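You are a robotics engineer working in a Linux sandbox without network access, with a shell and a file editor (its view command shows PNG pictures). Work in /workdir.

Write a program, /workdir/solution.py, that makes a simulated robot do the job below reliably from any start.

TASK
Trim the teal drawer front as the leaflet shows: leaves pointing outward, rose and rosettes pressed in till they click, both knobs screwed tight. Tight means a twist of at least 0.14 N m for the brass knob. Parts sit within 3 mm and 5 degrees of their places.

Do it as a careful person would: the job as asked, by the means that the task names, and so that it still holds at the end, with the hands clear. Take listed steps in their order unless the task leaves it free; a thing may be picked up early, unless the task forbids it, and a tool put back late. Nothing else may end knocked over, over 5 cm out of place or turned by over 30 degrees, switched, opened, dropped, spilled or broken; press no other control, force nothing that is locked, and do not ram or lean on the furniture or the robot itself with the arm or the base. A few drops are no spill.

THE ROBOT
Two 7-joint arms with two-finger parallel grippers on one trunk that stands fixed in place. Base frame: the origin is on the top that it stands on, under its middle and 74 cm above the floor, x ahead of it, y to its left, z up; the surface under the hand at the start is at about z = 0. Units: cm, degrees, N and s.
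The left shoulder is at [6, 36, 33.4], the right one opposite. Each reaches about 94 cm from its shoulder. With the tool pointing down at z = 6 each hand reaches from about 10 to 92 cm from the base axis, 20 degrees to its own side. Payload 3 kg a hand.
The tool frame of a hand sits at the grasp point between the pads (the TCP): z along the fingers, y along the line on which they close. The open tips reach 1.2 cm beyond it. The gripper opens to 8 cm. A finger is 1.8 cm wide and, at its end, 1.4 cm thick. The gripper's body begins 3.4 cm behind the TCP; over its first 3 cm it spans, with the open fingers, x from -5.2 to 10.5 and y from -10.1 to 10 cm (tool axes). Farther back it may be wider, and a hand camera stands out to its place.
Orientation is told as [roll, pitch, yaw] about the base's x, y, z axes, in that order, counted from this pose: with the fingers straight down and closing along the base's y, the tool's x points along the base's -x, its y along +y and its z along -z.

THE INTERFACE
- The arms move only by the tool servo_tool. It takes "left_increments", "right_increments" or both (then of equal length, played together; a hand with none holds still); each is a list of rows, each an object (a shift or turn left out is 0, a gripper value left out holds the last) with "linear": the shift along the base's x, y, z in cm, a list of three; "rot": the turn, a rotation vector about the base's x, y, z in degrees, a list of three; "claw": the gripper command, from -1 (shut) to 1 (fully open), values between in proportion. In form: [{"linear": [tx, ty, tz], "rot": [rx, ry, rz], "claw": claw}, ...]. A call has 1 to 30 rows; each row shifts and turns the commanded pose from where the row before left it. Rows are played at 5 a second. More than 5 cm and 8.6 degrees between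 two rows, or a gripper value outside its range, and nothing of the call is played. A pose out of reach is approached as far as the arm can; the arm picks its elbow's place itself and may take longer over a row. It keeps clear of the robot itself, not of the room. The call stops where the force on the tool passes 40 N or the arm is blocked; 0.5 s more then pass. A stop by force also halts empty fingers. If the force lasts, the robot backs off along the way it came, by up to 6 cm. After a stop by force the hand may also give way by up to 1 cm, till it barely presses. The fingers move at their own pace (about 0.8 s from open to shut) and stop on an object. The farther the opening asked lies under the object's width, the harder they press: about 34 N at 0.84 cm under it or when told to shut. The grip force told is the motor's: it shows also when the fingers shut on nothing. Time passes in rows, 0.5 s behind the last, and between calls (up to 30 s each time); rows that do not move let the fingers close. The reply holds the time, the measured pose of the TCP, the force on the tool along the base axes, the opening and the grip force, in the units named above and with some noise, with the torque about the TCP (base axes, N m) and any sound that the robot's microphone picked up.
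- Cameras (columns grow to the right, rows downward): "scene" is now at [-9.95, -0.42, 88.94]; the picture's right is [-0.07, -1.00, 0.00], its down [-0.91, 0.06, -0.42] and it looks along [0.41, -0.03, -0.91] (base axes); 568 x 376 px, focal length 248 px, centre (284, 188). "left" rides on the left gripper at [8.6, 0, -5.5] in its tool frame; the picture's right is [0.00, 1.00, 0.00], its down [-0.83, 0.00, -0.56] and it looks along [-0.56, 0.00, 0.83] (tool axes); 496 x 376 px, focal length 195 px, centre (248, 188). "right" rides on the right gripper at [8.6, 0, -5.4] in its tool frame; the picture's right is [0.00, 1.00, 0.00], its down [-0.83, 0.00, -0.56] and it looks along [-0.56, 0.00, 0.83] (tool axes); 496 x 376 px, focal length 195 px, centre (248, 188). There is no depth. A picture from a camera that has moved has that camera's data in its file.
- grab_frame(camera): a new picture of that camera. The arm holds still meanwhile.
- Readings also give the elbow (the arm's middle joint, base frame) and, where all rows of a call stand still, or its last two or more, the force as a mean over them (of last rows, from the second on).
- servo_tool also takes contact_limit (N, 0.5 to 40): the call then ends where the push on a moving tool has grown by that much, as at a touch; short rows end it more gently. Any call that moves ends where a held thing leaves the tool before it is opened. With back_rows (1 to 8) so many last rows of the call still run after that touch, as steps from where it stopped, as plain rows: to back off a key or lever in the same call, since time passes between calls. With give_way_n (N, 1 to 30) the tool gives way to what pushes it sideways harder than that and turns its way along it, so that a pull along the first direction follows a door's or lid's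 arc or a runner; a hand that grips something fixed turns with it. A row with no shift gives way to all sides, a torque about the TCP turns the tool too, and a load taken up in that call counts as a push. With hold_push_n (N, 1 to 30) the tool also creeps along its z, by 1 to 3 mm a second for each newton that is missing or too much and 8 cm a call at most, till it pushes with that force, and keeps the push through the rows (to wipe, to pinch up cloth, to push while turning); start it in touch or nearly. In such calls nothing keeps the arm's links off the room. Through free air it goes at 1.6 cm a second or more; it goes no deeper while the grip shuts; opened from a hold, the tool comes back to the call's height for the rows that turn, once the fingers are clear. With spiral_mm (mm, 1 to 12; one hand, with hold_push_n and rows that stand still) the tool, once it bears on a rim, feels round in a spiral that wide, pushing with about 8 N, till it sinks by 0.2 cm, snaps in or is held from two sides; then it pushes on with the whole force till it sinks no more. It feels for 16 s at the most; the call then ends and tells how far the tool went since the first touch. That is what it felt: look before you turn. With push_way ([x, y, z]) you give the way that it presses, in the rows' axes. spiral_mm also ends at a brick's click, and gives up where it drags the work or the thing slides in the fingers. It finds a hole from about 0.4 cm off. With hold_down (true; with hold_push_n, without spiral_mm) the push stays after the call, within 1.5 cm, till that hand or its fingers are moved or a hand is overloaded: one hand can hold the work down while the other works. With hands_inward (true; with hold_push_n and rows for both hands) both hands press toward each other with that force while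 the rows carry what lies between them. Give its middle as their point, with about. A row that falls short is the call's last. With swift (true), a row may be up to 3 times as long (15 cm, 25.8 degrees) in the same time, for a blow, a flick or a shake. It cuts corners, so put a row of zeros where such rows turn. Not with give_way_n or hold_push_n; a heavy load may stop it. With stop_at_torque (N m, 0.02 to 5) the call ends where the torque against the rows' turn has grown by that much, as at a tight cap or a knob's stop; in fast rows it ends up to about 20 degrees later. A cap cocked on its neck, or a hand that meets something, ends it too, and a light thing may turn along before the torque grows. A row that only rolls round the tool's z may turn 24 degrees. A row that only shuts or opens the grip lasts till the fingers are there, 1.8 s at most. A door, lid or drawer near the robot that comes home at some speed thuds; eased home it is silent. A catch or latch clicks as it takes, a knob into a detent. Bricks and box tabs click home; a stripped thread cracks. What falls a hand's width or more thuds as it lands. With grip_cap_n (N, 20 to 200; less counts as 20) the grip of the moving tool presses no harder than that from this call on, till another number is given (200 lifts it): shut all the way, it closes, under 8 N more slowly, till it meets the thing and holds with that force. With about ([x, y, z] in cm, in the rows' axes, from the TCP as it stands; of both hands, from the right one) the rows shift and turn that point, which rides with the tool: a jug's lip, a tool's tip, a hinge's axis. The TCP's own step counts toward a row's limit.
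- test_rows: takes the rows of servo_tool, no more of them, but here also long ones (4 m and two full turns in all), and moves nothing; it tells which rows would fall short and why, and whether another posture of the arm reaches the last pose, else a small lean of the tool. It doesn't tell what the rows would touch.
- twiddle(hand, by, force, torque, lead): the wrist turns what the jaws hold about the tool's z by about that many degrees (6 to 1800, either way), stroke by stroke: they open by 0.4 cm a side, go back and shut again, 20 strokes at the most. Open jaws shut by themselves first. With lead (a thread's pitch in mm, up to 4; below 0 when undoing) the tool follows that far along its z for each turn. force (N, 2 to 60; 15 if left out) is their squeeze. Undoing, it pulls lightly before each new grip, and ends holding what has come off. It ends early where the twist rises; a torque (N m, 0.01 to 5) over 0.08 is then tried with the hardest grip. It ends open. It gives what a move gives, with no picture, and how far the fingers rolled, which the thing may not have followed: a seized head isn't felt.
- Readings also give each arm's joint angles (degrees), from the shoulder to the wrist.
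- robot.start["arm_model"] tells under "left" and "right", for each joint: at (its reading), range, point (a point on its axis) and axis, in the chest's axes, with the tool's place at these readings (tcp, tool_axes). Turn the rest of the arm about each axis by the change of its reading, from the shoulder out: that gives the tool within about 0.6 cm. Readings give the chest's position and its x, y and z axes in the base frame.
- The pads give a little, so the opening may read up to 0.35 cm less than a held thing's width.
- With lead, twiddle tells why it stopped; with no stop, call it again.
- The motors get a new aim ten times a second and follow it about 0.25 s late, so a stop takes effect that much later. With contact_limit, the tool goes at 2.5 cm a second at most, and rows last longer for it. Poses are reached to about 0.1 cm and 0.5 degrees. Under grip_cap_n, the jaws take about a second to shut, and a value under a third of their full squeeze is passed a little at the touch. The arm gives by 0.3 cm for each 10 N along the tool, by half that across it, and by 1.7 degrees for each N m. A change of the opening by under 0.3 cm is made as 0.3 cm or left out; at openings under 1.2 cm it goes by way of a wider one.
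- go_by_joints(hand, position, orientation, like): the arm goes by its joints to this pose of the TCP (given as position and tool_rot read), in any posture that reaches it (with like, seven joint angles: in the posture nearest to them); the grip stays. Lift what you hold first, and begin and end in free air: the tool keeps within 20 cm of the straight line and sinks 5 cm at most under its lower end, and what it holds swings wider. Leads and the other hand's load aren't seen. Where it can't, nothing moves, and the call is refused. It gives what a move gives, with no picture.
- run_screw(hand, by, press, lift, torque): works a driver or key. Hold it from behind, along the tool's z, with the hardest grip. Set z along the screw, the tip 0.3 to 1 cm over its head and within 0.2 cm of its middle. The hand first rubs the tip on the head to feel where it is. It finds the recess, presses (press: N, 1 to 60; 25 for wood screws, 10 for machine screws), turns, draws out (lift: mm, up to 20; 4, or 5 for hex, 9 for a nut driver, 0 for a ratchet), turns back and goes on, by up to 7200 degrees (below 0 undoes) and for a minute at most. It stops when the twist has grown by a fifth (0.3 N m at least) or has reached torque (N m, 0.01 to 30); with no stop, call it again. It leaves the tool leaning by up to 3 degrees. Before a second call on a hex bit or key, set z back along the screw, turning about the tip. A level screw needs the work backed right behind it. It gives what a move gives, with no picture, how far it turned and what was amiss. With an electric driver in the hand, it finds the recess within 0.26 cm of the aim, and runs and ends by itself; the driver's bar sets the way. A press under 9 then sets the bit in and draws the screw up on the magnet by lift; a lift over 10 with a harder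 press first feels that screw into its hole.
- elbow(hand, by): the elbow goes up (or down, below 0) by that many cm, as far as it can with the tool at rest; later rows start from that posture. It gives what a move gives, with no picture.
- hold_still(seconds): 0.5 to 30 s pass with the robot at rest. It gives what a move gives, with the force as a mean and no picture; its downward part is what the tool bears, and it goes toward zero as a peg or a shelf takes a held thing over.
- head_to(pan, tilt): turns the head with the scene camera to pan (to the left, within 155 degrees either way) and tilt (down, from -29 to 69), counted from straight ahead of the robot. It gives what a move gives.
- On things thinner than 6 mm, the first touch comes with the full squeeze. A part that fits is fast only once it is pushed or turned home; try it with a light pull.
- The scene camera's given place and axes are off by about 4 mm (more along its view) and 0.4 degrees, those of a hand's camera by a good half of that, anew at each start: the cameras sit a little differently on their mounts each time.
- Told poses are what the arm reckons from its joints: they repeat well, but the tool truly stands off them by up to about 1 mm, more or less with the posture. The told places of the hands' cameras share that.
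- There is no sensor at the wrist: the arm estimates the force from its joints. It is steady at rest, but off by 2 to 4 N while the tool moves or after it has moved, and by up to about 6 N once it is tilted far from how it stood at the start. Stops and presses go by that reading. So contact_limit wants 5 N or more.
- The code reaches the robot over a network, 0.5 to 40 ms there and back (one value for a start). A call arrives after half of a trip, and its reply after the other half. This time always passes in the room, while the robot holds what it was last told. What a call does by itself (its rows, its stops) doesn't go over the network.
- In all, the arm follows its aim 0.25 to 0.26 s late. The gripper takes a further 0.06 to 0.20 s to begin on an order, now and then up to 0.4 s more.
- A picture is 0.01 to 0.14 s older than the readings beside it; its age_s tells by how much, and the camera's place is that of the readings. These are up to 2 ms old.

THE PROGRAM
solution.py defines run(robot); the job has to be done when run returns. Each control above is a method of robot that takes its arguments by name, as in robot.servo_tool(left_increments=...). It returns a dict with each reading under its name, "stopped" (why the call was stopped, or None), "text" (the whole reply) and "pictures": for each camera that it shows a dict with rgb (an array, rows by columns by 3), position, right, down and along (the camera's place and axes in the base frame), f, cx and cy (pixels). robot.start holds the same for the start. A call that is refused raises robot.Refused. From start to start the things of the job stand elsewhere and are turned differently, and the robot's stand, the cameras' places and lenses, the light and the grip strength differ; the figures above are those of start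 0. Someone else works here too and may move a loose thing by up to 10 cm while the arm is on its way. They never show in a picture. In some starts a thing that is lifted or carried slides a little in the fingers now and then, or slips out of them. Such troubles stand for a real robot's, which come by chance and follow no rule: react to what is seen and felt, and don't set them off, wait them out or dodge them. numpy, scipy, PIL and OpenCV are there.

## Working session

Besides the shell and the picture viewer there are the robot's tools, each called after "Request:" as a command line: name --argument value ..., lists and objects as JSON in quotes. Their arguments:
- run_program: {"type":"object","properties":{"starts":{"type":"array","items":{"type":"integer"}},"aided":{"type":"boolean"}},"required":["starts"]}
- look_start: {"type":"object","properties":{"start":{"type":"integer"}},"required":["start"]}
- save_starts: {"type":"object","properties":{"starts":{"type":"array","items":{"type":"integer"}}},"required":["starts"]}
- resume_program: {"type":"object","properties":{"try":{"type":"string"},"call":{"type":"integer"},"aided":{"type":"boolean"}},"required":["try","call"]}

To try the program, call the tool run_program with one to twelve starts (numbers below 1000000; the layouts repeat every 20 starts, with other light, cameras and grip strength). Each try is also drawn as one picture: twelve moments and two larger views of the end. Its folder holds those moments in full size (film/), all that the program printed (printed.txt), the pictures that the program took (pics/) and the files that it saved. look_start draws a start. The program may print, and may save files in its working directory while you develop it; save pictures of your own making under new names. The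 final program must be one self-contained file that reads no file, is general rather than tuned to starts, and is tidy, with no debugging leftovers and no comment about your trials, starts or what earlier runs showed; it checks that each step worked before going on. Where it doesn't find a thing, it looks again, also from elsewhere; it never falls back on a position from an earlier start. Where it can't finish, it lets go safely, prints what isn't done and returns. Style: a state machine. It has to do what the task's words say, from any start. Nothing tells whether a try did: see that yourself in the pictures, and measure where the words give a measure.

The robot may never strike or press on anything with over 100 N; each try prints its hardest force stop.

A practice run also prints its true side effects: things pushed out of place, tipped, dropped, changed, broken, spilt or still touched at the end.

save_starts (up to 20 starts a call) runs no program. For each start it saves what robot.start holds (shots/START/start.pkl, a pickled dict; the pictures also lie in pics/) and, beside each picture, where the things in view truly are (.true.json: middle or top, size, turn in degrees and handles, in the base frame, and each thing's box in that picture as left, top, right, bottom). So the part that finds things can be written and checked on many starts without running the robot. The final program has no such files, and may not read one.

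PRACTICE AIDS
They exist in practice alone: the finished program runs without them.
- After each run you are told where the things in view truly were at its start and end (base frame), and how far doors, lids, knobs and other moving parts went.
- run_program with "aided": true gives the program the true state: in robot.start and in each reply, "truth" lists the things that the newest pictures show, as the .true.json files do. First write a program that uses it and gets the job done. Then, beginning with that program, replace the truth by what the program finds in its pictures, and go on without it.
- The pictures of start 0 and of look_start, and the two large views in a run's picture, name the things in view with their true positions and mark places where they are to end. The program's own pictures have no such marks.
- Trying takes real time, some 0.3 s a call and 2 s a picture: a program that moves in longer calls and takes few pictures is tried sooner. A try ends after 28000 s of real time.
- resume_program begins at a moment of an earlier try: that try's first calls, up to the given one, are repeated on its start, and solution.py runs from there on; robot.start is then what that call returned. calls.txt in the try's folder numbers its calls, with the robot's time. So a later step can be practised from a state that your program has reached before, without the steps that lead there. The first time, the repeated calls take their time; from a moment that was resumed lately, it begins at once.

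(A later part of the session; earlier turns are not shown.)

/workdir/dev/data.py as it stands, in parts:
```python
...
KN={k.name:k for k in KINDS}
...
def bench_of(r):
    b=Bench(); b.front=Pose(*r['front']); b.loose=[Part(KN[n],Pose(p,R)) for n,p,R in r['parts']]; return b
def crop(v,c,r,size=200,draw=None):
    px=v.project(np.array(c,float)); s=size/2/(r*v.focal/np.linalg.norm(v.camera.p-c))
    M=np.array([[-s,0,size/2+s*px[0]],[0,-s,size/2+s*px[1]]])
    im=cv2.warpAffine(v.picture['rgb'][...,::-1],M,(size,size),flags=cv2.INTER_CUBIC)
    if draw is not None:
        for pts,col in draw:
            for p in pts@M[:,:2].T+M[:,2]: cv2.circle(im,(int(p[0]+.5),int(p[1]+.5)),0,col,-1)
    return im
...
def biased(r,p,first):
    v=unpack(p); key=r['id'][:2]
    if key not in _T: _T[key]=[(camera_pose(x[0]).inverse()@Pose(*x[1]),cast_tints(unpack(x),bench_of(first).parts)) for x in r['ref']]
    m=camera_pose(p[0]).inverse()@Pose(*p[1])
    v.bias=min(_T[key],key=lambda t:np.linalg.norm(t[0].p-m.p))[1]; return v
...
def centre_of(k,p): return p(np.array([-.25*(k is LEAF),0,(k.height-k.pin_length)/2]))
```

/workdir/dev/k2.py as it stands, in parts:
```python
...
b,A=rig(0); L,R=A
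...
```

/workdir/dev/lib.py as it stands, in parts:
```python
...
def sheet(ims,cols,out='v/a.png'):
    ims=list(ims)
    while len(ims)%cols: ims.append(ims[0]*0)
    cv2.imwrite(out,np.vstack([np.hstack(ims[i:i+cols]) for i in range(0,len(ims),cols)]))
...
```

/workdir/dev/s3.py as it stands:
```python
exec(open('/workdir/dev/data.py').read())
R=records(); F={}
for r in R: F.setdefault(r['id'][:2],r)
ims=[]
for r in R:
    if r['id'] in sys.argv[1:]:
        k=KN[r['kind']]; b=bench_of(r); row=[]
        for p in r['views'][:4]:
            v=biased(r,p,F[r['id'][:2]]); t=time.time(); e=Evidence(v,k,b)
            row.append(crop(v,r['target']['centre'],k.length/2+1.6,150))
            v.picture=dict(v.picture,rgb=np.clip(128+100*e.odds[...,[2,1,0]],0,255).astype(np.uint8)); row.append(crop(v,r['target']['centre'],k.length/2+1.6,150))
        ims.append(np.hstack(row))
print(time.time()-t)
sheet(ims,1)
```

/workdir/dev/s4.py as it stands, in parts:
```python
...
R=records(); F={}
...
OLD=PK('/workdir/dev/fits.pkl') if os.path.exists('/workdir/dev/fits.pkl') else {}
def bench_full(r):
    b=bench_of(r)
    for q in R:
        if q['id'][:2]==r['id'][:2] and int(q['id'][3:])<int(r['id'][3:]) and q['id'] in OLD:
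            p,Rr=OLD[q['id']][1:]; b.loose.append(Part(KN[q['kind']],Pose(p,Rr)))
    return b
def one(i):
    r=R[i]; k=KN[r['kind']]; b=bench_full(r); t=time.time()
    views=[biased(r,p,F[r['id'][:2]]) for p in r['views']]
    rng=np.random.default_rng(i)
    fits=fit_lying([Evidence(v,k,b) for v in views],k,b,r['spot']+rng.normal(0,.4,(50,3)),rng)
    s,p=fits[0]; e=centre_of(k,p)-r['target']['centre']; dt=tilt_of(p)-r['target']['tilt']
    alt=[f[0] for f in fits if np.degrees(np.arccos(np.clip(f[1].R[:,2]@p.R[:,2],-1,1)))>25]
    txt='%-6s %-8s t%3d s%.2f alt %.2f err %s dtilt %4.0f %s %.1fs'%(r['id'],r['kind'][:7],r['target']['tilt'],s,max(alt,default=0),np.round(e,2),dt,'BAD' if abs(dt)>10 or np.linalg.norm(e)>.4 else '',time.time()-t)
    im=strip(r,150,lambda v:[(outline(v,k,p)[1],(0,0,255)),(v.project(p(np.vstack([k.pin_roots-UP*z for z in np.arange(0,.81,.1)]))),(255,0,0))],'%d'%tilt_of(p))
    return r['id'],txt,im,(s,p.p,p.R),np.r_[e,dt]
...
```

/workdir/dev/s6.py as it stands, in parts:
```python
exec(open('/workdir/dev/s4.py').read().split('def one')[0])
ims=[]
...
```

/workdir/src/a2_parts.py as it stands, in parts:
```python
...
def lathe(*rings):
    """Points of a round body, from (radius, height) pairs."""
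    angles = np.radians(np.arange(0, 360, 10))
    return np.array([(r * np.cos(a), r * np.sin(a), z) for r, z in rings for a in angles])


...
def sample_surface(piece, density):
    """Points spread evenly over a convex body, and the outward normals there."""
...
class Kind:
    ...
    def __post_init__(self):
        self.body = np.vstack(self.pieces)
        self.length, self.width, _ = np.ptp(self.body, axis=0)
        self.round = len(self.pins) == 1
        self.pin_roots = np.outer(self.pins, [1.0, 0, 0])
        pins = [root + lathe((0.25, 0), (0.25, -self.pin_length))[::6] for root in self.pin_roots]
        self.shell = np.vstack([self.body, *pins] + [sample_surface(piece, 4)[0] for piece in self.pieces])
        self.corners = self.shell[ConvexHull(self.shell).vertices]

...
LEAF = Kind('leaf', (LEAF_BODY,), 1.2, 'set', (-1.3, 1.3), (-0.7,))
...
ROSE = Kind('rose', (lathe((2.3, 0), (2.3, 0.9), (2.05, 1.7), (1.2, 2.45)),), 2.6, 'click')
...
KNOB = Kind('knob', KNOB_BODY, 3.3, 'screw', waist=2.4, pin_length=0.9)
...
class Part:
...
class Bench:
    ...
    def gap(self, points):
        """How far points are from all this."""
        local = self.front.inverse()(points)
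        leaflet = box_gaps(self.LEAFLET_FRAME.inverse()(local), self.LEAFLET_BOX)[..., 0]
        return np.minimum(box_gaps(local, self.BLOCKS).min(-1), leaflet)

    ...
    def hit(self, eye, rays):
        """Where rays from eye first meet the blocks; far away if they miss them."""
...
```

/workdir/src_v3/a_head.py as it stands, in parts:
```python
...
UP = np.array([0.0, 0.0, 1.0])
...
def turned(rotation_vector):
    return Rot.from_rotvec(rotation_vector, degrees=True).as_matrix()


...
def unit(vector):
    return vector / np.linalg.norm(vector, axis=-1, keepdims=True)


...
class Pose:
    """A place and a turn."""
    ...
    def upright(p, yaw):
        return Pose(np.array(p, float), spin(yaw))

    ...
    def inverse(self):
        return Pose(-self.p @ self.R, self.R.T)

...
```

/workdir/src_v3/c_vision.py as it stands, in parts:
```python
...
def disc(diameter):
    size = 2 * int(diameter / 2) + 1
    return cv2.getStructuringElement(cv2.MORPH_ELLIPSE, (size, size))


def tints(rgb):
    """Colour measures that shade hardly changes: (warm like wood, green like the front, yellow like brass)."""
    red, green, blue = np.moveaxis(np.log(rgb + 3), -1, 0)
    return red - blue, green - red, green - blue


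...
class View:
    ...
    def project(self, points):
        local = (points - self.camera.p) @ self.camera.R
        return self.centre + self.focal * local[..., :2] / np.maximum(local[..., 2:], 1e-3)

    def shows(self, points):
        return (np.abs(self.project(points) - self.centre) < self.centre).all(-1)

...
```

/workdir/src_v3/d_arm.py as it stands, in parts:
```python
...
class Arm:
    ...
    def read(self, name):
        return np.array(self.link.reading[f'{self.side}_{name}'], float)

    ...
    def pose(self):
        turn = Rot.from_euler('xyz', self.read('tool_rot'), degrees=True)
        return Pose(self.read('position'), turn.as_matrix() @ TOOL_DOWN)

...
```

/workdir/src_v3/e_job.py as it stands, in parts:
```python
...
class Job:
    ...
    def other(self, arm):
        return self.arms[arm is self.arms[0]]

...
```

View /workdir/v/a.png

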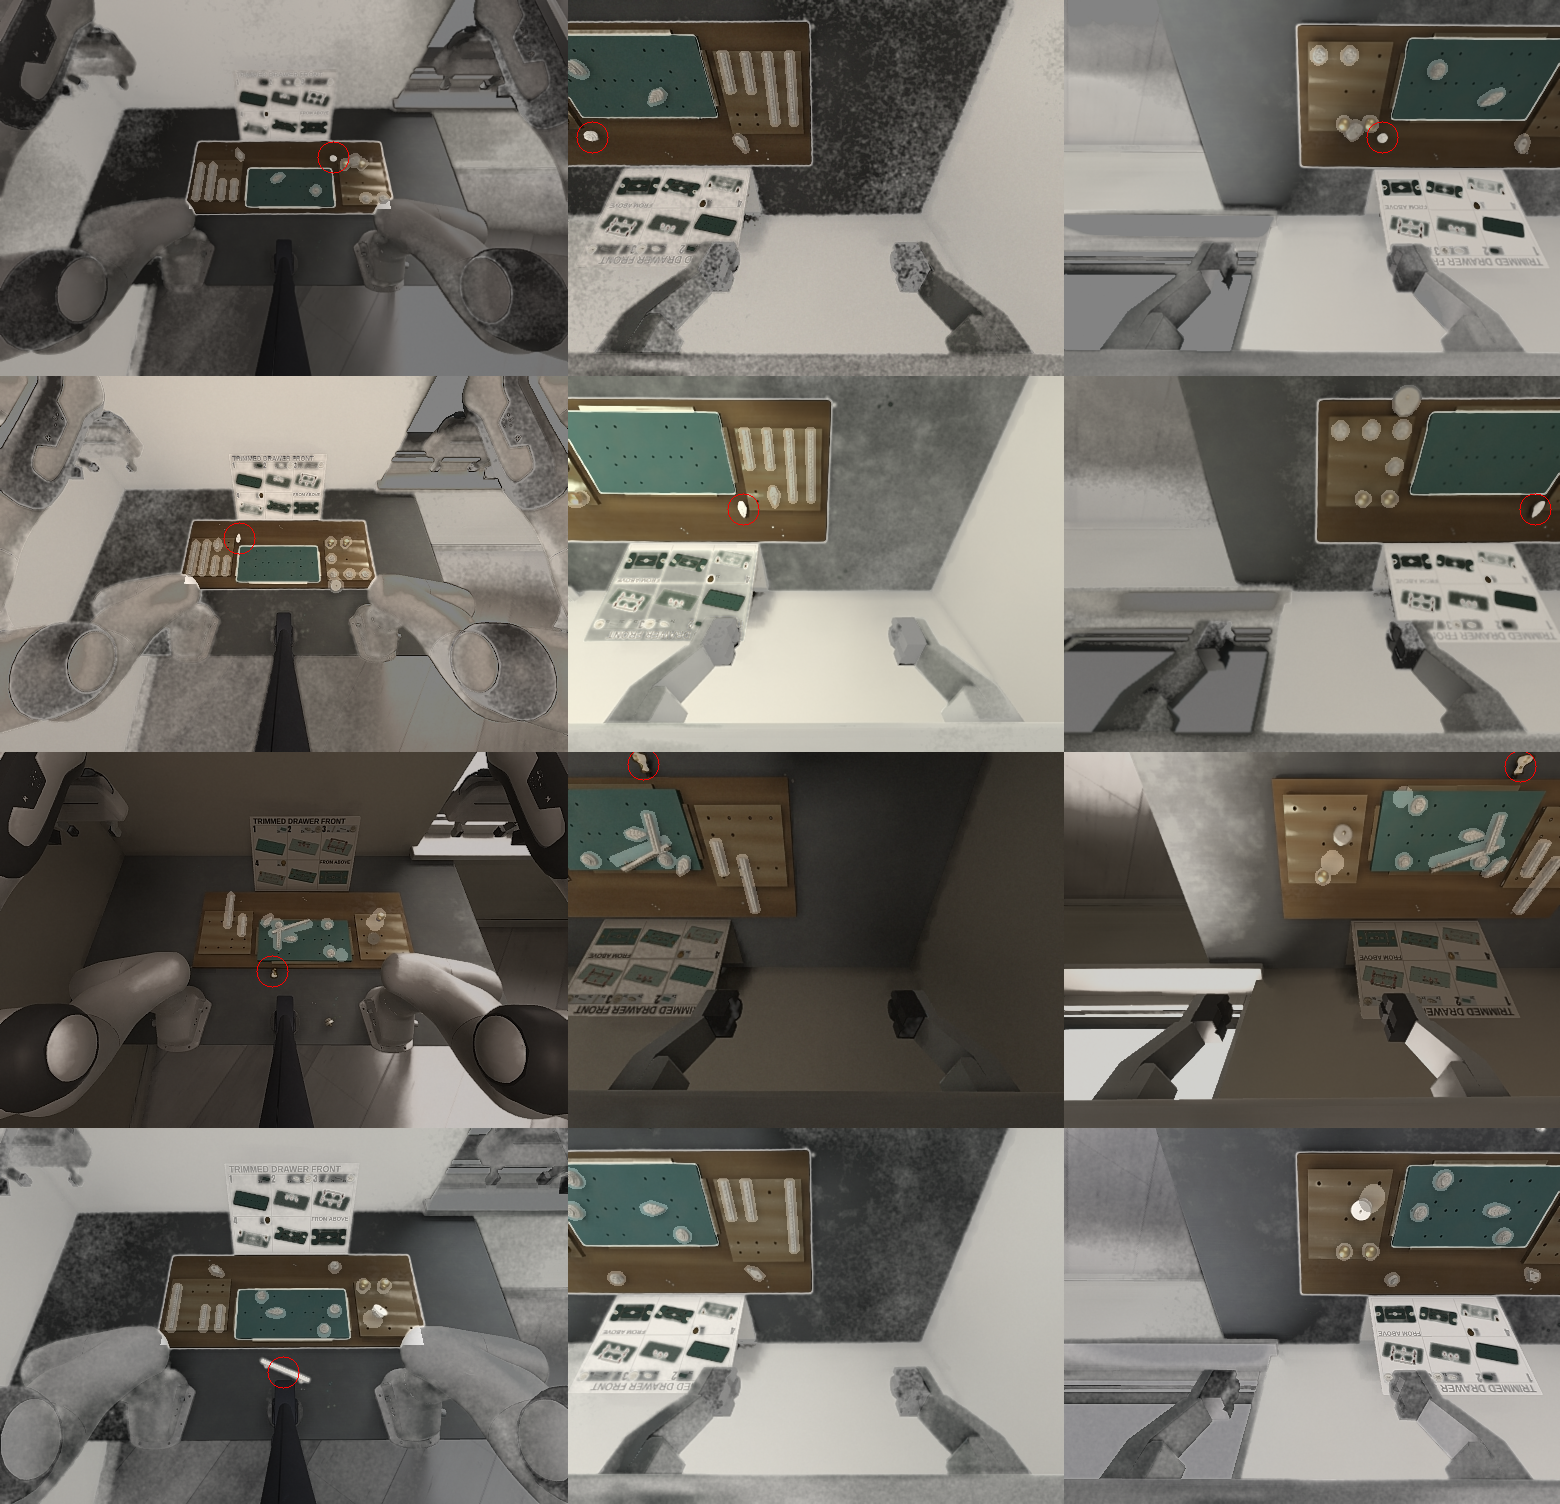

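```bash
cd /workdir && cat > src/c3_lying.py <<'E'
# ---------------------------------------------------------------- finding a stray part that lies anyhow

BEARINGS = np.array(list(product(range(-4, 5), repeat=3))) + 0.01
# Rounds of a pose search: points on the part, poses kept, first and last stride, and steps.
ROUGH_SEARCH = ((200, 50, 0.6, 0.15, 12),)
EXACT_SEARCH = ROUGH_SEARCH + ((700, 10, 0.2, 0.05, 10), (1600, 2, 0.1, 0.02, 16))


def cast_tints(view, parts):
    """The tints that the cast parts have in this camera."""
    tops = np.vstack([part.pose(lathe((0.25, 0.8 * part.kind.height))) for part in parts if part.kind is not KNOB])
    columns, rows = view.project(tops[view.shows(tops)]).round().astype(int).T
    return np.median(np.array(tints(view.rgb))[:, rows, columns], axis=1)


def ramp(values, zero, one):
    return np.clip((values - zero) / (one - zero), -1, 1)


class Skin:
    """Points all over a kind of part, with what a picture should show there and the bearings from which it can."""

    def __init__(self, kind, count):
        self.kind = kind
        density = count / sum(ConvexHull(piece).area for piece in kind.pieces)
        samples = [sample_surface(piece, density) for piece in kind.pieces]
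        samples += [sample_surface(pin, 4 * density) for pin in kind.pin_bodies]
        points, normals = (np.vstack(column) for column in zip(*samples))
        walls = np.flatnonzero((np.abs(normals[:, 2]) < 0.1) & (np.abs(points[:, 2] - 0.4) < 0.4) & ~np.bool_(kind.round))
        rims = points[walls] * [1, 1, 0] + np.outer(np.arange(len(walls)) % 2, (0.8 if kind is LEAF else 0.9) * UP)
        self.points, self.normals = np.vstack([points, rims]), np.vstack([normals, normals[walls]])
        self.rim, self.pin = np.arange(len(self.points)) >= len(points), self.points[:, 2] < -0.01
        self.relief = np.select([self.pin, self.points[:, 2] > 0.92], [0, 0.4], -0.4) * (kind is not KNOB)
        self.grain = unit(np.cross(self.normals, UP) + [1e-3, 0, 0])
        self.weights = np.select([self.rim, self.pin], [1.5 / max(1, len(walls)), 2 / count], 4 / count)
        self.shows = ~np.any([self.meets(piece, BEARINGS) for piece in (*kind.pieces, *kind.pin_bodies)], axis=0)
        self.covers = np.any([self.meets(piece, -BEARINGS) for piece in kind.pieces], axis=0)

    def meets(self, piece, bearings):
        """Whether the ray from each point along each bearing runs through a convex piece."""
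        enter, leave = np.full((2, len(self.points), len(bearings)), [[[0.03]], [[np.inf]]], np.float32)
        for *normal, offset in np.unique(ConvexHull(piece).equations.round(3), axis=0):
            slopes = (bearings @ normal + 1e-9).astype(np.float32)
            crossing = -(self.points @ normal + offset + 0.02).astype(np.float32)[:, None] / slopes
            enter = np.where(slopes < 0, np.maximum(enter, crossing), enter)
            leave = np.where(slopes > 0, np.minimum(leave, crossing), leave)
        return enter < leave


class Evidence:
    """What each pixel of a view says, from -1 to 1, about showing a stray part; known parts say nothing."""

    def __init__(self, view, kind, bench, known):
        self.view = view
        rgb = cv2.GaussianBlur(view.rgb, (0, 0), 0.6)
        warm, green, yellow = (tint - bias for tint, bias in zip(tints(rgb), view.bias))
        self.ground = bench.hit(view.camera.p, view.rays(np.stack(np.meshgrid(*map(np.arange, rgb.shape[1::-1])), -1)))
        self.depth = np.linalg.norm(self.ground - view.camera.p, axis=-1)
        if kind is KNOB:
            gleam = np.minimum(ramp(rgb[..., 1], 190, 220), ramp(green, -0.04, 0.02))
            top = np.maximum(ramp(yellow, 0.47, 0.57), np.minimum(gleam, 0.6))
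            side = np.maximum(ramp(yellow, 0.57, 0.67), np.minimum(gleam, 0.6))
            pin = np.minimum(ramp(np.abs(warm + 0.1), 0.25, 0.15), 0.5)
        else:
            table = cv2.dilate((self.ground[..., 2] < 0.5).astype(np.uint8), disc(9))
            pale = ramp(warm + np.where(table, 0.12, 0.25), 0, 0.06)
            top = np.minimum(pale, ramp(warm, 0.15, 0.09))
            side = np.minimum(pale, np.interp(warm, [0.09, 0.18, 0.3, 0.4], [1, 0.3, 0, -1]))
            pin = np.minimum(ramp(warm, 0.15, 0.25), 0.5)
        trust = np.clip(rgb.mean(-1) / 15 - 0.5, 0, 1)
        for part in known:
            if view.shows(part.pose.p):
                hull = cv2.convexHull(view.project(part.pose(part.kind.corners)).round().astype(np.int32))
                cv2.fillConvexPoly(trust, hull, 0)
                cv2.polylines(trust, [hull], True, 0, 3)
        self.odds = np.dstack([top * trust, side * trust, pin * trust, self.depth]).astype(np.float32)
        down, across = np.gradient(np.log(rgb.mean(-1) + 8))
        self.texture = cv2.GaussianBlur(np.dstack([across * across, 2 * across * down, down * down]), (0, 0), 1)

    def discount(self, earlier):
        """Lets nothing count that already looked like a part in an earlier view from the same place."""
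        self.odds[cv2.dilate(cv2.blur(earlier.odds[..., 0], (2, 2)), disc(3)) > 0.05, :3] = 0

    def spots(self, height):
        """Places, at a height above the bench, of the pixels that speak for a part."""
        ground = self.ground[cv2.blur(self.odds[..., 0], (3, 3)) > 0.5]
        back = self.view.camera.p - ground
        return ground + back * height / np.maximum(back[:, 2:], height)

    def support(self, skin, places, turns):
        """How well the picture bears out a part at each of many poses: about 1 at best."""
        inverses = turns.transpose(0, 2, 1)
        points = places[:, None] + skin.points @ inverses
        rays = (self.view.camera.p - places)[:, None] @ turns - skin.points
        ranges = np.sqrt(np.einsum('pnk,pnk->pn', rays, rays))
        bearing = np.arange(len(skin.points)), (np.rint(rays * (4 / ranges[..., None])) @ [81, 9, 1] + 364).astype(int)
        pixels = self.view.project(points).astype(np.float32)
        top, side, pin, depth = np.moveaxis(cv2.remap(self.odds, pixels, None, cv2.INTER_LINEAR), -1, 0)
        uu, uv, vv = np.moveaxis(cv2.remap(self.texture, pixels, None, cv2.INTER_LINEAR), -1, 0)
        u, v = np.moveaxis(self.view.project(points + skin.grain @ inverses) - pixels, -1, 0)
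        scale = u * u + v * v + 1
        along = np.abs(uu * u * u + uv * u * v + vv * v * v)
        across = np.sqrt(np.abs(uu + vv - along / scale))
        rough = np.sqrt(np.where(skin.kind.round & (skin.relief > 0), np.abs(uu + vv) * scale, along))
        body = np.where(turns[:, 2] @ skin.normals.T > 0.5, top, side)
        body += skin.relief * ramp(rough, 0.3, 0.48) * (body > 0)
        odds = np.where(skin.pin, pin - skin.covers[bearing] * side, body)
        odds *= np.maximum(np.einsum('pnk,nk->pn', rays, skin.normals), 0) / ranges
        odds = np.where(skin.rim, across / (across + 0.04) - 0.4, odds)
        return (odds * skin.shows[bearing] * (ranges < depth + 0.5)) @ skin.weights


def distinct(kind, scores, centres, turns):
    """Numbers of the best poses that differ clearly from each other."""
    order = np.argsort(-scores)
    traits = np.hstack([(centres - centres[order[0]]) / 3, 2 * turns[..., 2], turns[..., 0] * (kind is LEAF)])
    return order[np.sort(np.unique(np.rint(traits[order]), axis=0, return_index=True)[1])]


def fit_stray(sights, kind, bench, near, radius, rounds):
    """(support, part) for poses in which a part may lie within radius of a place, the best first."""
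    middle, rng = kind.height / 2 * UP, np.random.default_rng(0)
    spots = np.vstack([sight.spots(height) for sight in sights for height in (middle[2], middle[2] + kind.pin_length)])
    spots = spots[np.linalg.norm(spots - near, axis=1) < radius]
    spots = spots[bench.gap(spots) > 0.2]
    if not len(spots):
        return []

    def support(skin, centres, turns):
        places = centres - turns @ middle
        sunk = -bench.gap(places[:, None] + skin.points[~skin.pin][::len(skin.points) // 60] @ turns.transpose(0, 2, 1))
        level = 0.03 * np.exp(100 * (turns[:, 2, 2] ** 2 - 1))
        seen = np.mean([sight.support(skin, places, turns) for sight in sights], axis=0)
        return seen + level - np.maximum(sunk.max(1) - 0.15, 0)

    spread = [180, 90 if kind.round else 6, 180]
    turns = Rot.from_euler('ZYX', rng.uniform(-1, 1, (6000, 3)) * spread, degrees=True).as_matrix()
    centres = rng.choice(spots, len(turns)) + rng.normal(0, 0.2, (len(turns), 3))
    scores = support(Skin(kind, 120), centres, turns)
    for points, kept, first, last, steps in rounds:
        skin, best = Skin(kind, points), distinct(kind, scores, centres, turns)[:kept]
        centres, turns = centres[best], turns[best]
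        for stride in np.geomspace(first, last, steps):
            jumps = rng.normal(0, stride, (16 * len(best), 6)) * rng.integers(2, size=(16 * len(best), 6))
            jumps[::16] = 0
            centres = centres.repeat(16, 0) + jumps[:, :3]
            turns = turns.repeat(16, 0) @ turned(120 * jumps[:, 3:] / [kind.width, kind.length, kind.length])
            scores = support(skin, centres, turns)
            winners = 16 * np.arange(len(best)) + scores.reshape(-1, 16).argmax(1)
            scores, centres, turns = scores[winners], centres[winners], turns[winners]
    return [(scores[i], Part(kind, Pose(centres[i] - turns[i] @ middle, turns[i]))) for i in np.argsort(-scores)]


E
python3 - <<'E'
s=open('/workdir/src/a2_parts.py').read()
s=s.replace('''        pins = [root + lathe((0.25, 0), (0.25, -self.pin_length))[::6] for root in self.pin_roots]
        self.shell = np.vstack([self.body, *pins] + ''','''        self.pin_bodies = [root + lathe((0.25, 0), (0.25, -self.pin_length))[::4] for root in self.pin_roots]
        self.shell = np.vstack([self.body, *self.pin_bodies] + ''')
open('/workdir/src/a2_parts.py','w').write(s)
s=open('/workdir/dev/s4.py').read()
s=s.replace("""    fits=fit_lying([Evidence(v,k,b) for v in views],k,b,r['spot']+rng.normal(0,.4,(50,3)),rng)
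""","""    fits=[(s,p.pose) for s,p in fit_stray([Evidence(v,k,b,b.parts) for v in views],k,b,r['spot'],5,EXACT_SEARCH)] or [(0,Pose.upright((0,0,0),0))]
""")
open('/workdir/dev/s4.py','w').write(s)
E
cat > dev/s7.py <<'E'
exec(open('/workdir/dev/s4.py').read().split('def one')[0])
def one(i):
    r=R[i]; k=KN[r['kind']]; b=bench_full(r); t=time.time(); f=F[r['id'][:2]]; S=[]
    for p,q in zip(r['rest'],r['ref']):
        e=Evidence(biased(r,p,f),k,b,b.parts); e.discount(Evidence(biased(r,q,f),k,b,bench_of(f).parts+[Part(ROSE,b.front@Pose.upright((2,-31,-.6),0))])); S.append(e)
    fits=fit_stray(S,k,b,b.front.p,60,ROUGH_SEARCH); kept=[]
    for s,p in fits:
        c=centre_of(k,p.pose)
        if all(np.linalg.norm(c-o)>4 for _,o in kept): kept.append((s,c))
    T=np.array(r['target']['centre']) if r['target'] else np.zeros(3)
    return '%-6s %-8s %s %.1fs'%(r['id'],r['kind'][:7],' '.join('(%.2f %.1f)'%(s,np.linalg.norm(c-T)) for s,c in kept[:4]),time.time()-t), kept and kept[0][0]>.2 and np.linalg.norm(kept[0][1]-T)<1.5
if __name__=='__main__':
    with Pool(2) as P: out=P.map(one,range(len(R)),1)
    for i,(t,ok) in enumerate(out):
        if not ok or i%8==0: print(t,'' if ok else 'BAD', '' if R[i]['target'] else 'notarget')
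E
export OMP_NUM_THREADS=1 OPENBLAS_NUM_THREADS=1;  time python3 dev/s4.py; time python3 dev/s7.py
```

```text
20.8   long mo  t130 s0.90 alt 0.00 err [-0.15  0.05 -0.12] dtilt  -10 BAD 7.2s
22.7   long mo  t133 s0.95 alt 0.00 err [-0.1   0.04 -0.07] dtilt  -13 BAD 7.1s
23.5   rosette  t 88 s0.96 alt 0.00 err [0.96 5.62 1.85] dtilt  -34 BAD 4.5s
24.6   rosette  t 31 s1.23 alt 0.82 err [ 0.41  5.65 -0.64] dtilt  -30 BAD 7.1s
27.4   rosette  t 31 s1.07 alt 1.07 err [-0.15 -0.09 -0.09] dtilt  -31 BAD 6.4s
25.9   short m  t  0 s0.95 alt 0.00 err [ 5.36 -3.32  0.3 ] dtilt   45 BAD 6.9s
knob median [-0.06 -0.01 -0.17  1.3 ] p80 [0.16 0.11 0.26 1.93] score [0.44 0.59 0.64]
leaf median [-0.09 -0.02  0.04  0.06] p80 [0.15 0.11 0.09 2.57] score [1.15 1.4  1.49]
long moulding median [-0.06 -0.02 -0.04 -2.48] p80 [0.14 0.13 0.09 6.04] score [0.9  0.95 1.04]
rose median [-0.04 -0.03 -0.06  0.47] p80 [0.12 0.16 0.09 2.92] score [0.88 0.99 1.11]
rosette median [-0.    0.   -0.08  0.31] p80 [0.15 0.12 0.13 7.82] score [0.96 1.19 1.24]
short moulding median [-0.06 -0.07 -0.03  0.43] p80 [0.12 0.13 0.07 2.37] score [0.78 0.95 1.01]
20.1   rose     (1.01 0.4) 3.9s  
20.5   rosette  (0.80 3.6) 3.9s BAD 
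20.8   long mo  (0.96 1.5) 4.2s BAD 
20.9   long mo  (0.87 2.1) (0.53 4.6) 4.0s BAD 
20.12  knob     (0.13 0.2) (0.06 28.4) (-0.01 26.5) 3.8s BAD 
20.13  knob     (0.08 0.3) (0.03 25.6) (0.02 23.2) 3.9s BAD 
21.4   rosette  (0.72 0.2) 3.9s  
21.7   long mo  (0.65 2.4) (0.54 5.7) (0.53 48.0) 3.9s BAD 
21.10  short m  (0.69 1.5) (0.60 7.1) (0.53 4.3) 4.3s BAD 
21.11  knob     (0.17 0.9) (0.04 50.2) (0.04 20.7) 3.9s BAD 
21.12  knob     (0.19 0.5) (0.03 56.0) (0.02 25.6) 4.0s BAD 
22.8   long mo  (0.98 0.1) 3.9s  
22.11  knob     (0.11 0.8) 3.7s BAD 
23.5   rosette  (0.26 31.4) 3.7s BAD 
23.7   long mo  (0.79 1.6) (0.60 2.7) (0.53 5.9) 4.1s BAD 
23.11  knob     (0.12 1.7) (0.03 54.4) (-0.03 79.3) 3.8s BAD 
23.12  knob     (0.04 46.5) (0.04 0.7) (-0.02 72.8) 3.9s BAD 
24.1   rose     (0.84 0.1) 3.7s  
24.6   rosette  (0.64 5.9) (0.53 10.7) 3.5s BAD 
24.9   short m  (1.17 0.4) 4.3s  
24.11  knob     (-0.03 11.6) (-0.05 0.7) 4.0s BAD 
25.6   long mo  (0.84 1.1) (0.68 4.2) (0.40 64.0) 4.0s  
25.9   short m  (1.08 8.5) (0.81 9.0) 4.3s BAD 
25.10  knob     (0.08 30.7) 3.9s BAD 
25.11  knob     (0.09 52.7) 3.7s BAD 
26.3   rosette  (0.48 0.7) (0.36 23.7) (0.36 27.7) 3.7s  
26.7   short m  (0.92 9.2) (0.91 0.5) (0.70 5.8) 3.9s BAD 
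26.8   knob     (0.08 1.6) (0.06 50.7) 3.9s BAD 
26.9   knob     (0.17 41.6) (0.16 42.9) 3.7s BAD 
27.2   leaf     (1.28 0.2) 4.3s  
27.9   knob     (0.21 14.1) (0.19 1.0) 3.6s BAD 
27.10  knob     (0.21 8.5) (0.21 0.5) 3.7s BAD 
real	5m8.451s
user	9m28.201s
sys	0m23.458s

real	2m59.611s
user	5m27.076s
sys	0m18.965s
```

```bash
cd /workdir && cat > dev/s6.py <<'E'
exec(open('/workdir/dev/s4.py').read().split('def one')[0])
ims=[]
for r in R:
    if r['id'] in sys.argv[1:]:
        k=KN[r['kind']]; b=bench_full(r); row=[]; c=np.array(r['target']['centre'])
        for p in r['rest']:
            v=biased(r,p,F[r['id'][:2]]); e=Evidence(v,k,b,b.parts); row.append(crop(v,c,7,130)); y=tints(v.rgb)[2]-v.bias[2]
            v.picture=dict(v.picture,rgb=cv2.applyColorMap(np.clip(y*255,0,255).astype(np.uint8),cv2.COLORMAP_JET)[...,::-1]); row.append(crop(v,c,7,130))
            v.picture=dict(v.picture,rgb=np.clip(128+100*e.odds[...,[2,1,0]],0,255).astype(np.uint8)); row.append(crop(v,c,7,130))
        ims.append(np.hstack(row))
sheet(ims,1)
E
python3 dev/s6.py 20.13 22.11 23.12 24.11 25.10 25.11 26.9 27.9
```

```text
(no output)
```

View /workdir/v/a.png

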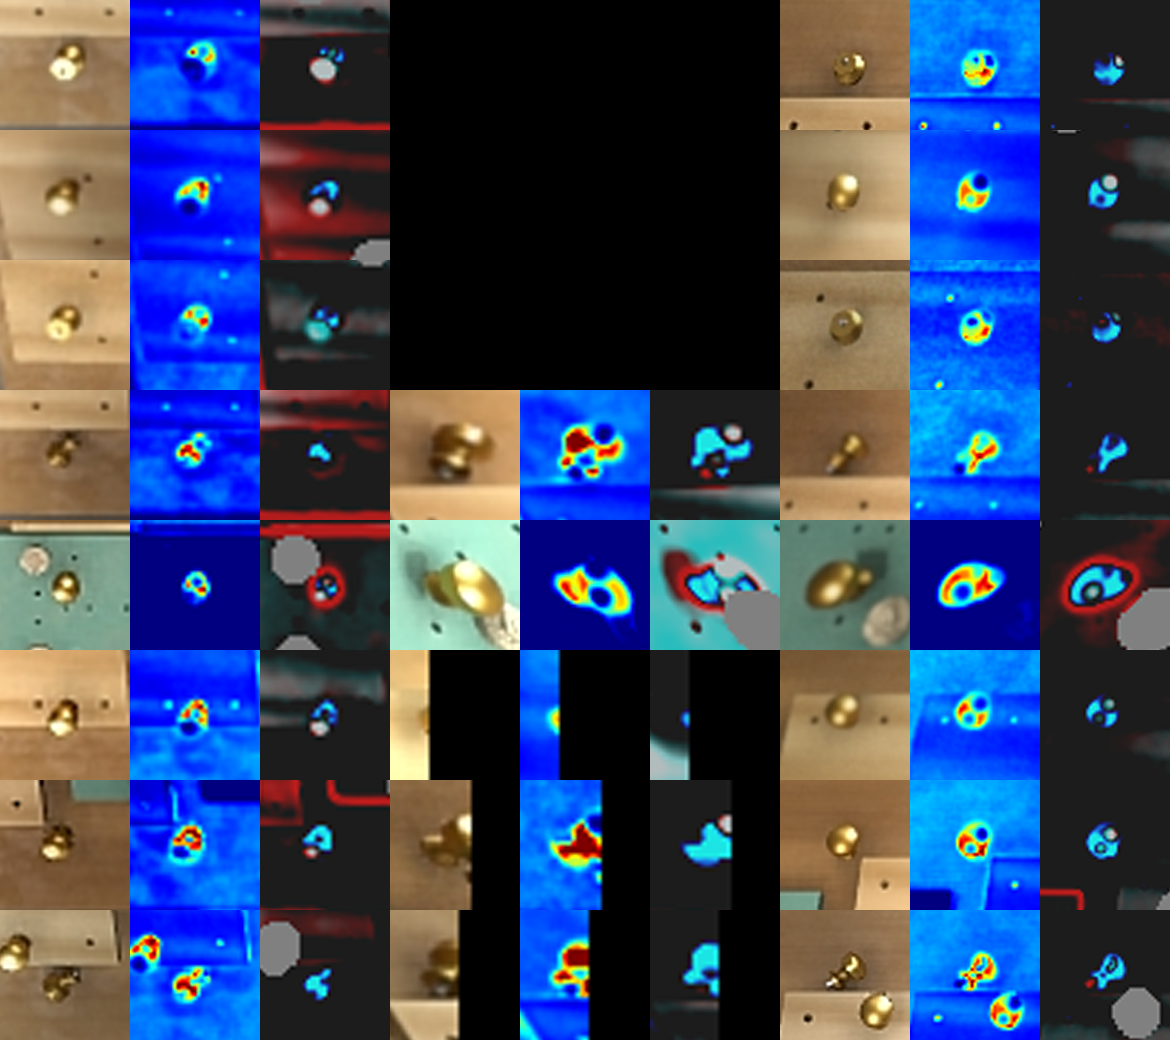

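```bash
cd /workdir && python3 - <<'E'
s=open('/workdir/src/c3_lying.py').read()
a=s.index("            gleam = "); b=s.index("            pin = np.minimum(ramp(np.abs(warm")
s=s[:a]+'''            gleam = np.minimum(np.minimum(ramp(rgb[..., 1], 190, 220), ramp(np.abs(green - 0.05), 0.09, 0.04)), 0.5)
            close = self.depth < 35
            top, side = (np.maximum(ramp(yellow - close * more, 0.33, 0.43), gleam) for more in (0.14, 0.24))
'''+s[b:]
open('/workdir/src/c3_lying.py','w').write(s)
s=open('/workdir/dev/s7.py').read()
s=s.replace("with Pool(2) as P: out=P.map(one,range(len(R)),1)","R=[r for r in R]; I=[i for i,r in enumerate(R) if r['kind'].split()[0] in sys.argv]\n    with Pool(2) as P: out=P.map(one,I,1)").replace("for i,(t,ok) in enumerate(out)","for i,(t,ok) in zip(I,out)").replace("if not ok or i%8==0:","if 1:")
open('/workdir/dev/s7.py','w').write(s)
E
export OMP_NUM_THREADS=1 OPENBLAS_NUM_THREADS=1;  python3 dev/s7.py knob; python3 dev/s4.py knob 27.4 | grep -E "BAD|median"; python3 dev/s4.py 27.4 23.5 21.11 25.10;  python3 dev/s3.py 27.4 22.5 26.3; cp v/a.png v/b.png
```

```text
20.12  knob     (0.55 0.1) 3.7s  
20.13  knob     (0.32 0.3) 3.9s  
21.11  knob     (0.53 0.5) 3.7s  
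21.12  knob     (0.42 1.1) 3.8s  
22.10  knob     (0.66 0.2) 3.6s  
22.11  knob     (0.33 0.6) 3.6s  
23.11  knob     (0.37 0.6) 3.7s  
23.12  knob     (0.32 0.6) 3.7s  
24.10  knob     (0.66 0.3) 3.6s  
24.11  knob     (0.38 0.9) 3.7s  
25.10  knob     (0.22 1.5) 3.8s BAD 
25.11  knob     (0.31 0.1) 3.8s  
26.8   knob     (0.30 1.5) 3.9s  
26.9   knob     (0.50 0.5) 3.7s  
27.9   knob     (0.50 1.0) 3.7s  
27.10  knob     (0.47 0.6) 3.7s  
27.4   rosette  t 31 s1.07 alt 1.07 err [-0.15 -0.09 -0.09] dtilt  -31 BAD 6.4s
knob median [-0.06 -0.01 -0.16  0.96] p80 [0.14 0.09 0.25 2.26] score [0.44 0.59 0.62]
rosette median [ -0.15  -0.09  -0.09 -30.57] p80 [ 0.15  0.09  0.09 30.57] score [1.07 1.07 1.07]
21.11  knob     t  0 s0.61 alt 0.43 err [-0.14  0.09 -0.25] dtilt    4  8.1s
25.10  knob     t  0 s0.46 alt 0.34 err [-0.03  0.05 -0.25] dtilt    4  7.9s
23.5   rosette  t 88 s0.96 alt 0.00 err [0.96 5.62 1.85] dtilt  -34 BAD 4.8s
27.4   rosette  t 31 s1.07 alt 1.07 err [-0.15 -0.09 -0.09] dtilt  -31 BAD 6.8s
knob median [-0.09  0.07 -0.25  3.64] p80 [0.12 0.08 0.25 3.71] score [0.46 0.49 0.53]
rosette median [  0.4    2.76   0.88 -32.12] p80 [ 0.8   4.51  1.5  33.04] score [0.96 0.98 1.02]Traceback (most recent call last):
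  File "/workdir/dev/s3.py", line 9, in <module>
    v=biased(r,p,F[r['id'][:2]]); t=time.time(); e=Evidence(v,k,b)
                                                   ~~~~~~~~^^^^^^^
TypeError: Evidence.__init__() missing 1 required positional argument: 'known'
```

View /workdir/v/b.png

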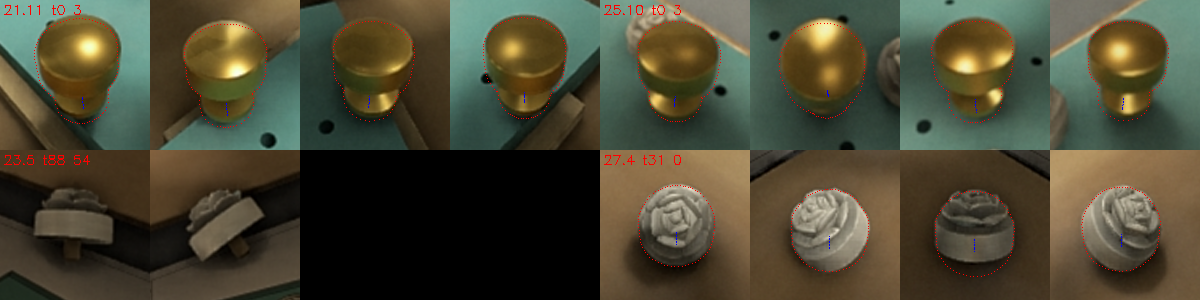

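```bash
cd /workdir && cp src/c3_lying.py /tmp/c3.py && sed -i 's/ & ~np.bool_(kind.round))/ \& (kind is not KNOB))/; s/\[1.5 \/ max(1, len(walls))/[(float(os.environ["RW"]) if kind.round else 1.5) \/ max(1, len(walls))/' src/c3_lying.py && export OMP_NUM_THREADS=1 OPENBLAS_NUM_THREADS=1; for w in 0.7 1.5; do RW=$w python3 dev/s4.py rose rosette | awk '/BAD|median/{print;next} {printf "%s ", $(NF-1)}'; done
```

```text
1 -0 -0 1 0 0 -1 1 0 1 0 -3 1 2 2 -4 1 -3 1 23.5   rosette  t 88 s0.84 alt 0.82 err [ 0.03 -3.65  0.74] dtilt   22 BAD 5.5s
1 1 1 24.6   rosette  t 31 s1.31 alt 0.70 err [ 0.38  5.66 -0.67] dtilt  -28 BAD 8.0s
1 0 -1 2 -2 rose median [-0.04 -0.02 -0.04  0.12] p80 [0.12 0.14 0.07 0.93] score [1.04 1.16 1.24]
rosette median [-0.03 -0.01 -0.08  0.6 ] p80 [0.11 0.11 0.11 3.05] score [0.84 1.33 1.35]
1 1 0 1 1 0 -1 0 0 1 1 -1 2 2 1 -3 1 -2 3 23.5   rosette  t 88 s1.06 alt 0.99 err [ 0.09 -0.11  0.65] dtilt   -5 BAD 5.9s
1 1 0 24.6   rosette  t 31 s1.40 alt 0.00 err [ 0.38  5.66 -0.67] dtilt  -28 BAD 9.3s
2 1 5 1 -2 rose median [-0.05 -0.02 -0.02  0.57] p80 [0.12 0.12 0.06 1.19] score [1.23 1.35 1.41]
rosette median [-0.04 -0.02 -0.07  0.76] p80 [0.1  0.11 0.1  2.84] score [1.06 1.44 1.5 ]
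```

```bash
cd /workdir && sed -i 's/\[(float(os.environ\["RW"\]) if kind.round else 1.5) \/ max/[1.5 \/ max/' src/c3_lying.py && grep -n "1.5 / max" src/c3_lying.py; n=$(grep -n "TROUBLE" runs/019_start25/log.txt | head -1 | cut -d: -f1); sed -n "$((n-16)),$((n+4))p" runs/019_start25/log.txt | cut -c1-330; grep -h TROUBLE runs/019_*/log.txt runs/018*/log.txt | cut -c1-200; cat > dev/s8.py <<'E'
exec(open('/workdir/dev/s4.py').read().split('def one')[0])
def one(i):
    r=R[i]; k=KN[r['kind']]; b=bench_full(r); b.loose.append(Part(k,Pose(*OLD[r['id']][1:])))
    views=[biased(r,p,F[r['id'][:2]]) for p in r['views']]
    f=fit_stray([Evidence(v,k,b,b.parts) for v in views],k,b,r['spot'],9,EXACT_SEARCH)
    if not f: return r['id']+' none'
    c=centre_of(k,f[0][1].pose)
    return '%s %s %.2f %s near %.1f'%(r['id'],r['kind'][:6],f[0][0],b.front.inverse()(c).round(0),min(np.linalg.norm(c-t['centre']) for t in r['truth']))
if __name__=='__main__':
    I=[i for i,r in enumerate(R) if r['target'] and r['views']][::2]
    with Pool(2) as P: print('\n'.join(P.map(one,I,1)))
E
export OMP_NUM_THREADS=1 OPENBLAS_NUM_THREADS=1; python3 dev/s8.py
```

```text
35:        self.weights = np.select([self.rim, self.pin], [1.5 / max(1, len(walls)), 2 / count], 4 / count)
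208  320.4 servo l 25.01 -7.47 9.82 | -0.2 -0.1 0.0 F -2.9 -1.4 0.4 g 0.0 24.3   
FEEL 0.01
PLAN rosette2 left [ 25.53 -28.46   2.71] [0.   0.   1.35] yaw 0 lean 0 second None berth [37.1 12.4  3.3] cpu 28
209  322.2 servo l 25.01 -7.47 9.79 | -0.2 -0.1 0.0 F -2.9 -1.4 0.4 g 4.32 0.1   
210  324.3 go_by l 33.07 -25.54 9.75 | 0.1 0.2 0.0 F -1.6 0.7 1.1 g 4.32 0.0 [51, 40, 17, 98, -16, 44, 76]  
211  325.6 servo l 25.46 -28.46 9.78 | 0.0 -0.5 0.1 F -0.5 1.3 -0.4 g 4.32 0.0   
212   picture p048_rosette2
HOVER [-0.07 -0.1   0.  ] 0.1 0.83
213  327.0 servo l 25.49 -28.62 6.51 | 0.0 0.1 0.1 F -3.1 0.1 0.2 g 4.32 0.0   
214  329.0 servo l 25.52 -28.52 4.03 | 0.0 0.1 0.1 F -1.3 1.8 0.7 g 4.32 0.0  {'contact_limit': 10} 
215  330.4 servo l 25.53 -28.52 4.03 | 0.0 0.1 0.1 F -1.4 1.7 0.8 g 2.82 33.9   
216  332.0 servo l 25.52 -28.53 5.24 | 0.0 0.1 0.1 F 0.2 -0.2 -0.8 g 2.82 33.8   
217  333.5 servo l 25.5 -28.53 9.72 | 0.0 0.1 0.1 F -0.4 -0.2 -1.9 g 2.82 33.9   
218   picture p049_rosette2
HOLES [[-0.05, -0.02, -0.0]]
219  334.7 servo l 27.2 -22.57 9.71 | -0.1 0.0 0.1 F -1.5 -0.1 0.1 g 0.0 23.6   stopped in row 3 (left hand): the held thing left the tool; the commanded pose is now the measured one
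TROUBLE carry rosette2 Trouble('the part slipped out of the left hand')
DEV the part slipped out of the left hand
220  336.1 servo l 27.22 -22.57 9.72 | 0.0 0.0 0.2 F -1.3 -0.9 -0.2 g 6.05 0.0   
221  336.8 servo l 27.22 -22.57 10.0 | 0.0 0.0 0.2 F -1.3 0.9 0.2 g 6.05 0.0   
222  337.8 servo l 30.53 -20.49 10.07 | -0.1 0.0 0.1 F -2.2 1.0 -0.4 g 6.05 0.1   
TROUBLE grasp rosette0 Trouble('the fingers met something above the rosette')
TROUBLE grasp rosette0 Trouble('the left arm falls short of [ 20. -33.   6.]')
TROUBLE grasp rosette1 Trouble('the left arm falls short of [ 20. -31.   7.]')
TROUBLE approach rosette1 Trouble('the right arm finds no way to [ 20. -38.  10.]')
TROUBLE grasp short1 Trouble('the fingers met something above the short moulding')
TROUBLE grasp short1 Trouble('the fingers met something above the short moulding')
TROUBLE grasp rosette1 Trouble('the left arm falls short of [ 20. -36.   7.]')
TROUBLE grasp short1 Trouble('the fingers met something above the short moulding')
TROUBLE grasp rosette1 Trouble('the fingers met something above the rosette')
TROUBLE carry rosette2 Trouble('the part slipped out of the left hand')
TROUBLE release rosette2 Trouble('the left arm was stopped: stopped in row 2 (left hand): the force on the tool passed its limit at 40 N (the readings are from after the stop); the commanded pose is n
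TROUBLE grasp short2 Trouble('the fingers met something above the short moulding')
TROUBLE inspect short4 Trouble('the top of the short moulding is 1.0 cm off')
TROUBLE grasp short3 Trouble('the fingers met something above the short moulding')
TROUBLE grasp short3 Trouble('the fingers met something above the short moulding')
TROUBLE carry leaf1 Trouble('the part slipped out of the left hand')
TROUBLE approach rosette5 Trouble('the left arm finds no way to [ 20. -28.  10.]')
TROUBLE approach short9 Trouble('the right arm finds no way to [27. 36. 10.]')
20.1 rose 0.20 [  2. -13.   2.] near 0.5
20.3 leaf 0.36 [-6.  7.  1.] near 0.1
20.6 rosett 1.00 [ -1. -23.   1.] near 0.2
20.8 long m 0.36 [17. 44. -1.] near 8.0
20.11 short  0.26 [ 5. 20. -1.] near 0.8
20.13 knob 0.03 [ 12. -19.   0.] near 0.3
21.2 leaf 0.46 [  8. -13.   2.] near 0.8
21.4 rosett 0.55 [ -1. -31.   2.] near 5.3
21.6 rosett 0.75 [  1. -36.   3.] near 9.1
21.8 long m 0.31 [-8. 20. -0.] near 4.0
21.10 short  0.63 [-1. 20.  1.] near 3.4
21.12 knob 0.33 [ 10. -34.   4.] near 10.2
22.2 leaf 0.37 [3. 5. 1.] near 0.2
22.4 rosett 0.29 [  1. -21.   4.] near 5.8
22.6 rosett 0.33 [ -6. -20.  -0.] near 0.2
22.8 long m 0.12 [ 4. 21.  0.] near 3.1
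22.10 knob 0.03 [11. -6.  0.] near 0.6
23.1 rose 0.22 [  2. -25.   3.] near 3.4
23.3 leaf 0.36 [ 7. 14.  1.] near 0.1
23.5 rosett 0.99 [25.  2.  0.] near 6.0
23.7 long m 0.36 [-15.  32.  -2.] near 12.2
23.10 short  0.27 [11. -2.  1.] near 2.2
23.12 knob -0.03 [ -2. -29.   1.] near 1.0
24.2 leaf 0.21 [-3. 22.  2.] near 3.2
24.4 rosett 0.59 [  4. -35.   1.] near 7.0
24.7 long m 0.43 [-0. 20.  0.] near 1.7
24.9 short  0.56 [25. 14. -0.] near 10.9
24.11 knob 0.33 [ 10. -36.   3.] near 6.7
25.2 leaf 0.16 [10. 10.  0.] near 9.3
25.5 rosett 0.47 [  4. -20.   4.] near 7.5
25.7 long m 0.21 [ 3. 26.  0.] near 4.4
25.10 none
26.1 rose 0.61 [  7. -34.   1.] near 4.1
26.3 rosett 0.32 [ -8. -14.   1.] near 0.1
26.5 long m 0.04 [ 6. -3.  1.] near 7.3
26.7 short  0.70 [5. 5. 1.] near 0.2
26.9 knob 0.15 [  9. -32.   5.] near 11.2
27.2 leaf 0.48 [24. 28. -2.] near 7.5
27.4 rosett 0.95 [ 25. -15.   0.] near 6.0
27.6 long m 0.21 [ 0. 19. -0.] near 4.7
27.8 short  0.54 [-2. 26.  0.] near 1.7
27.10 knob 0.03 [  6. -23.   1.] near 0.3
```

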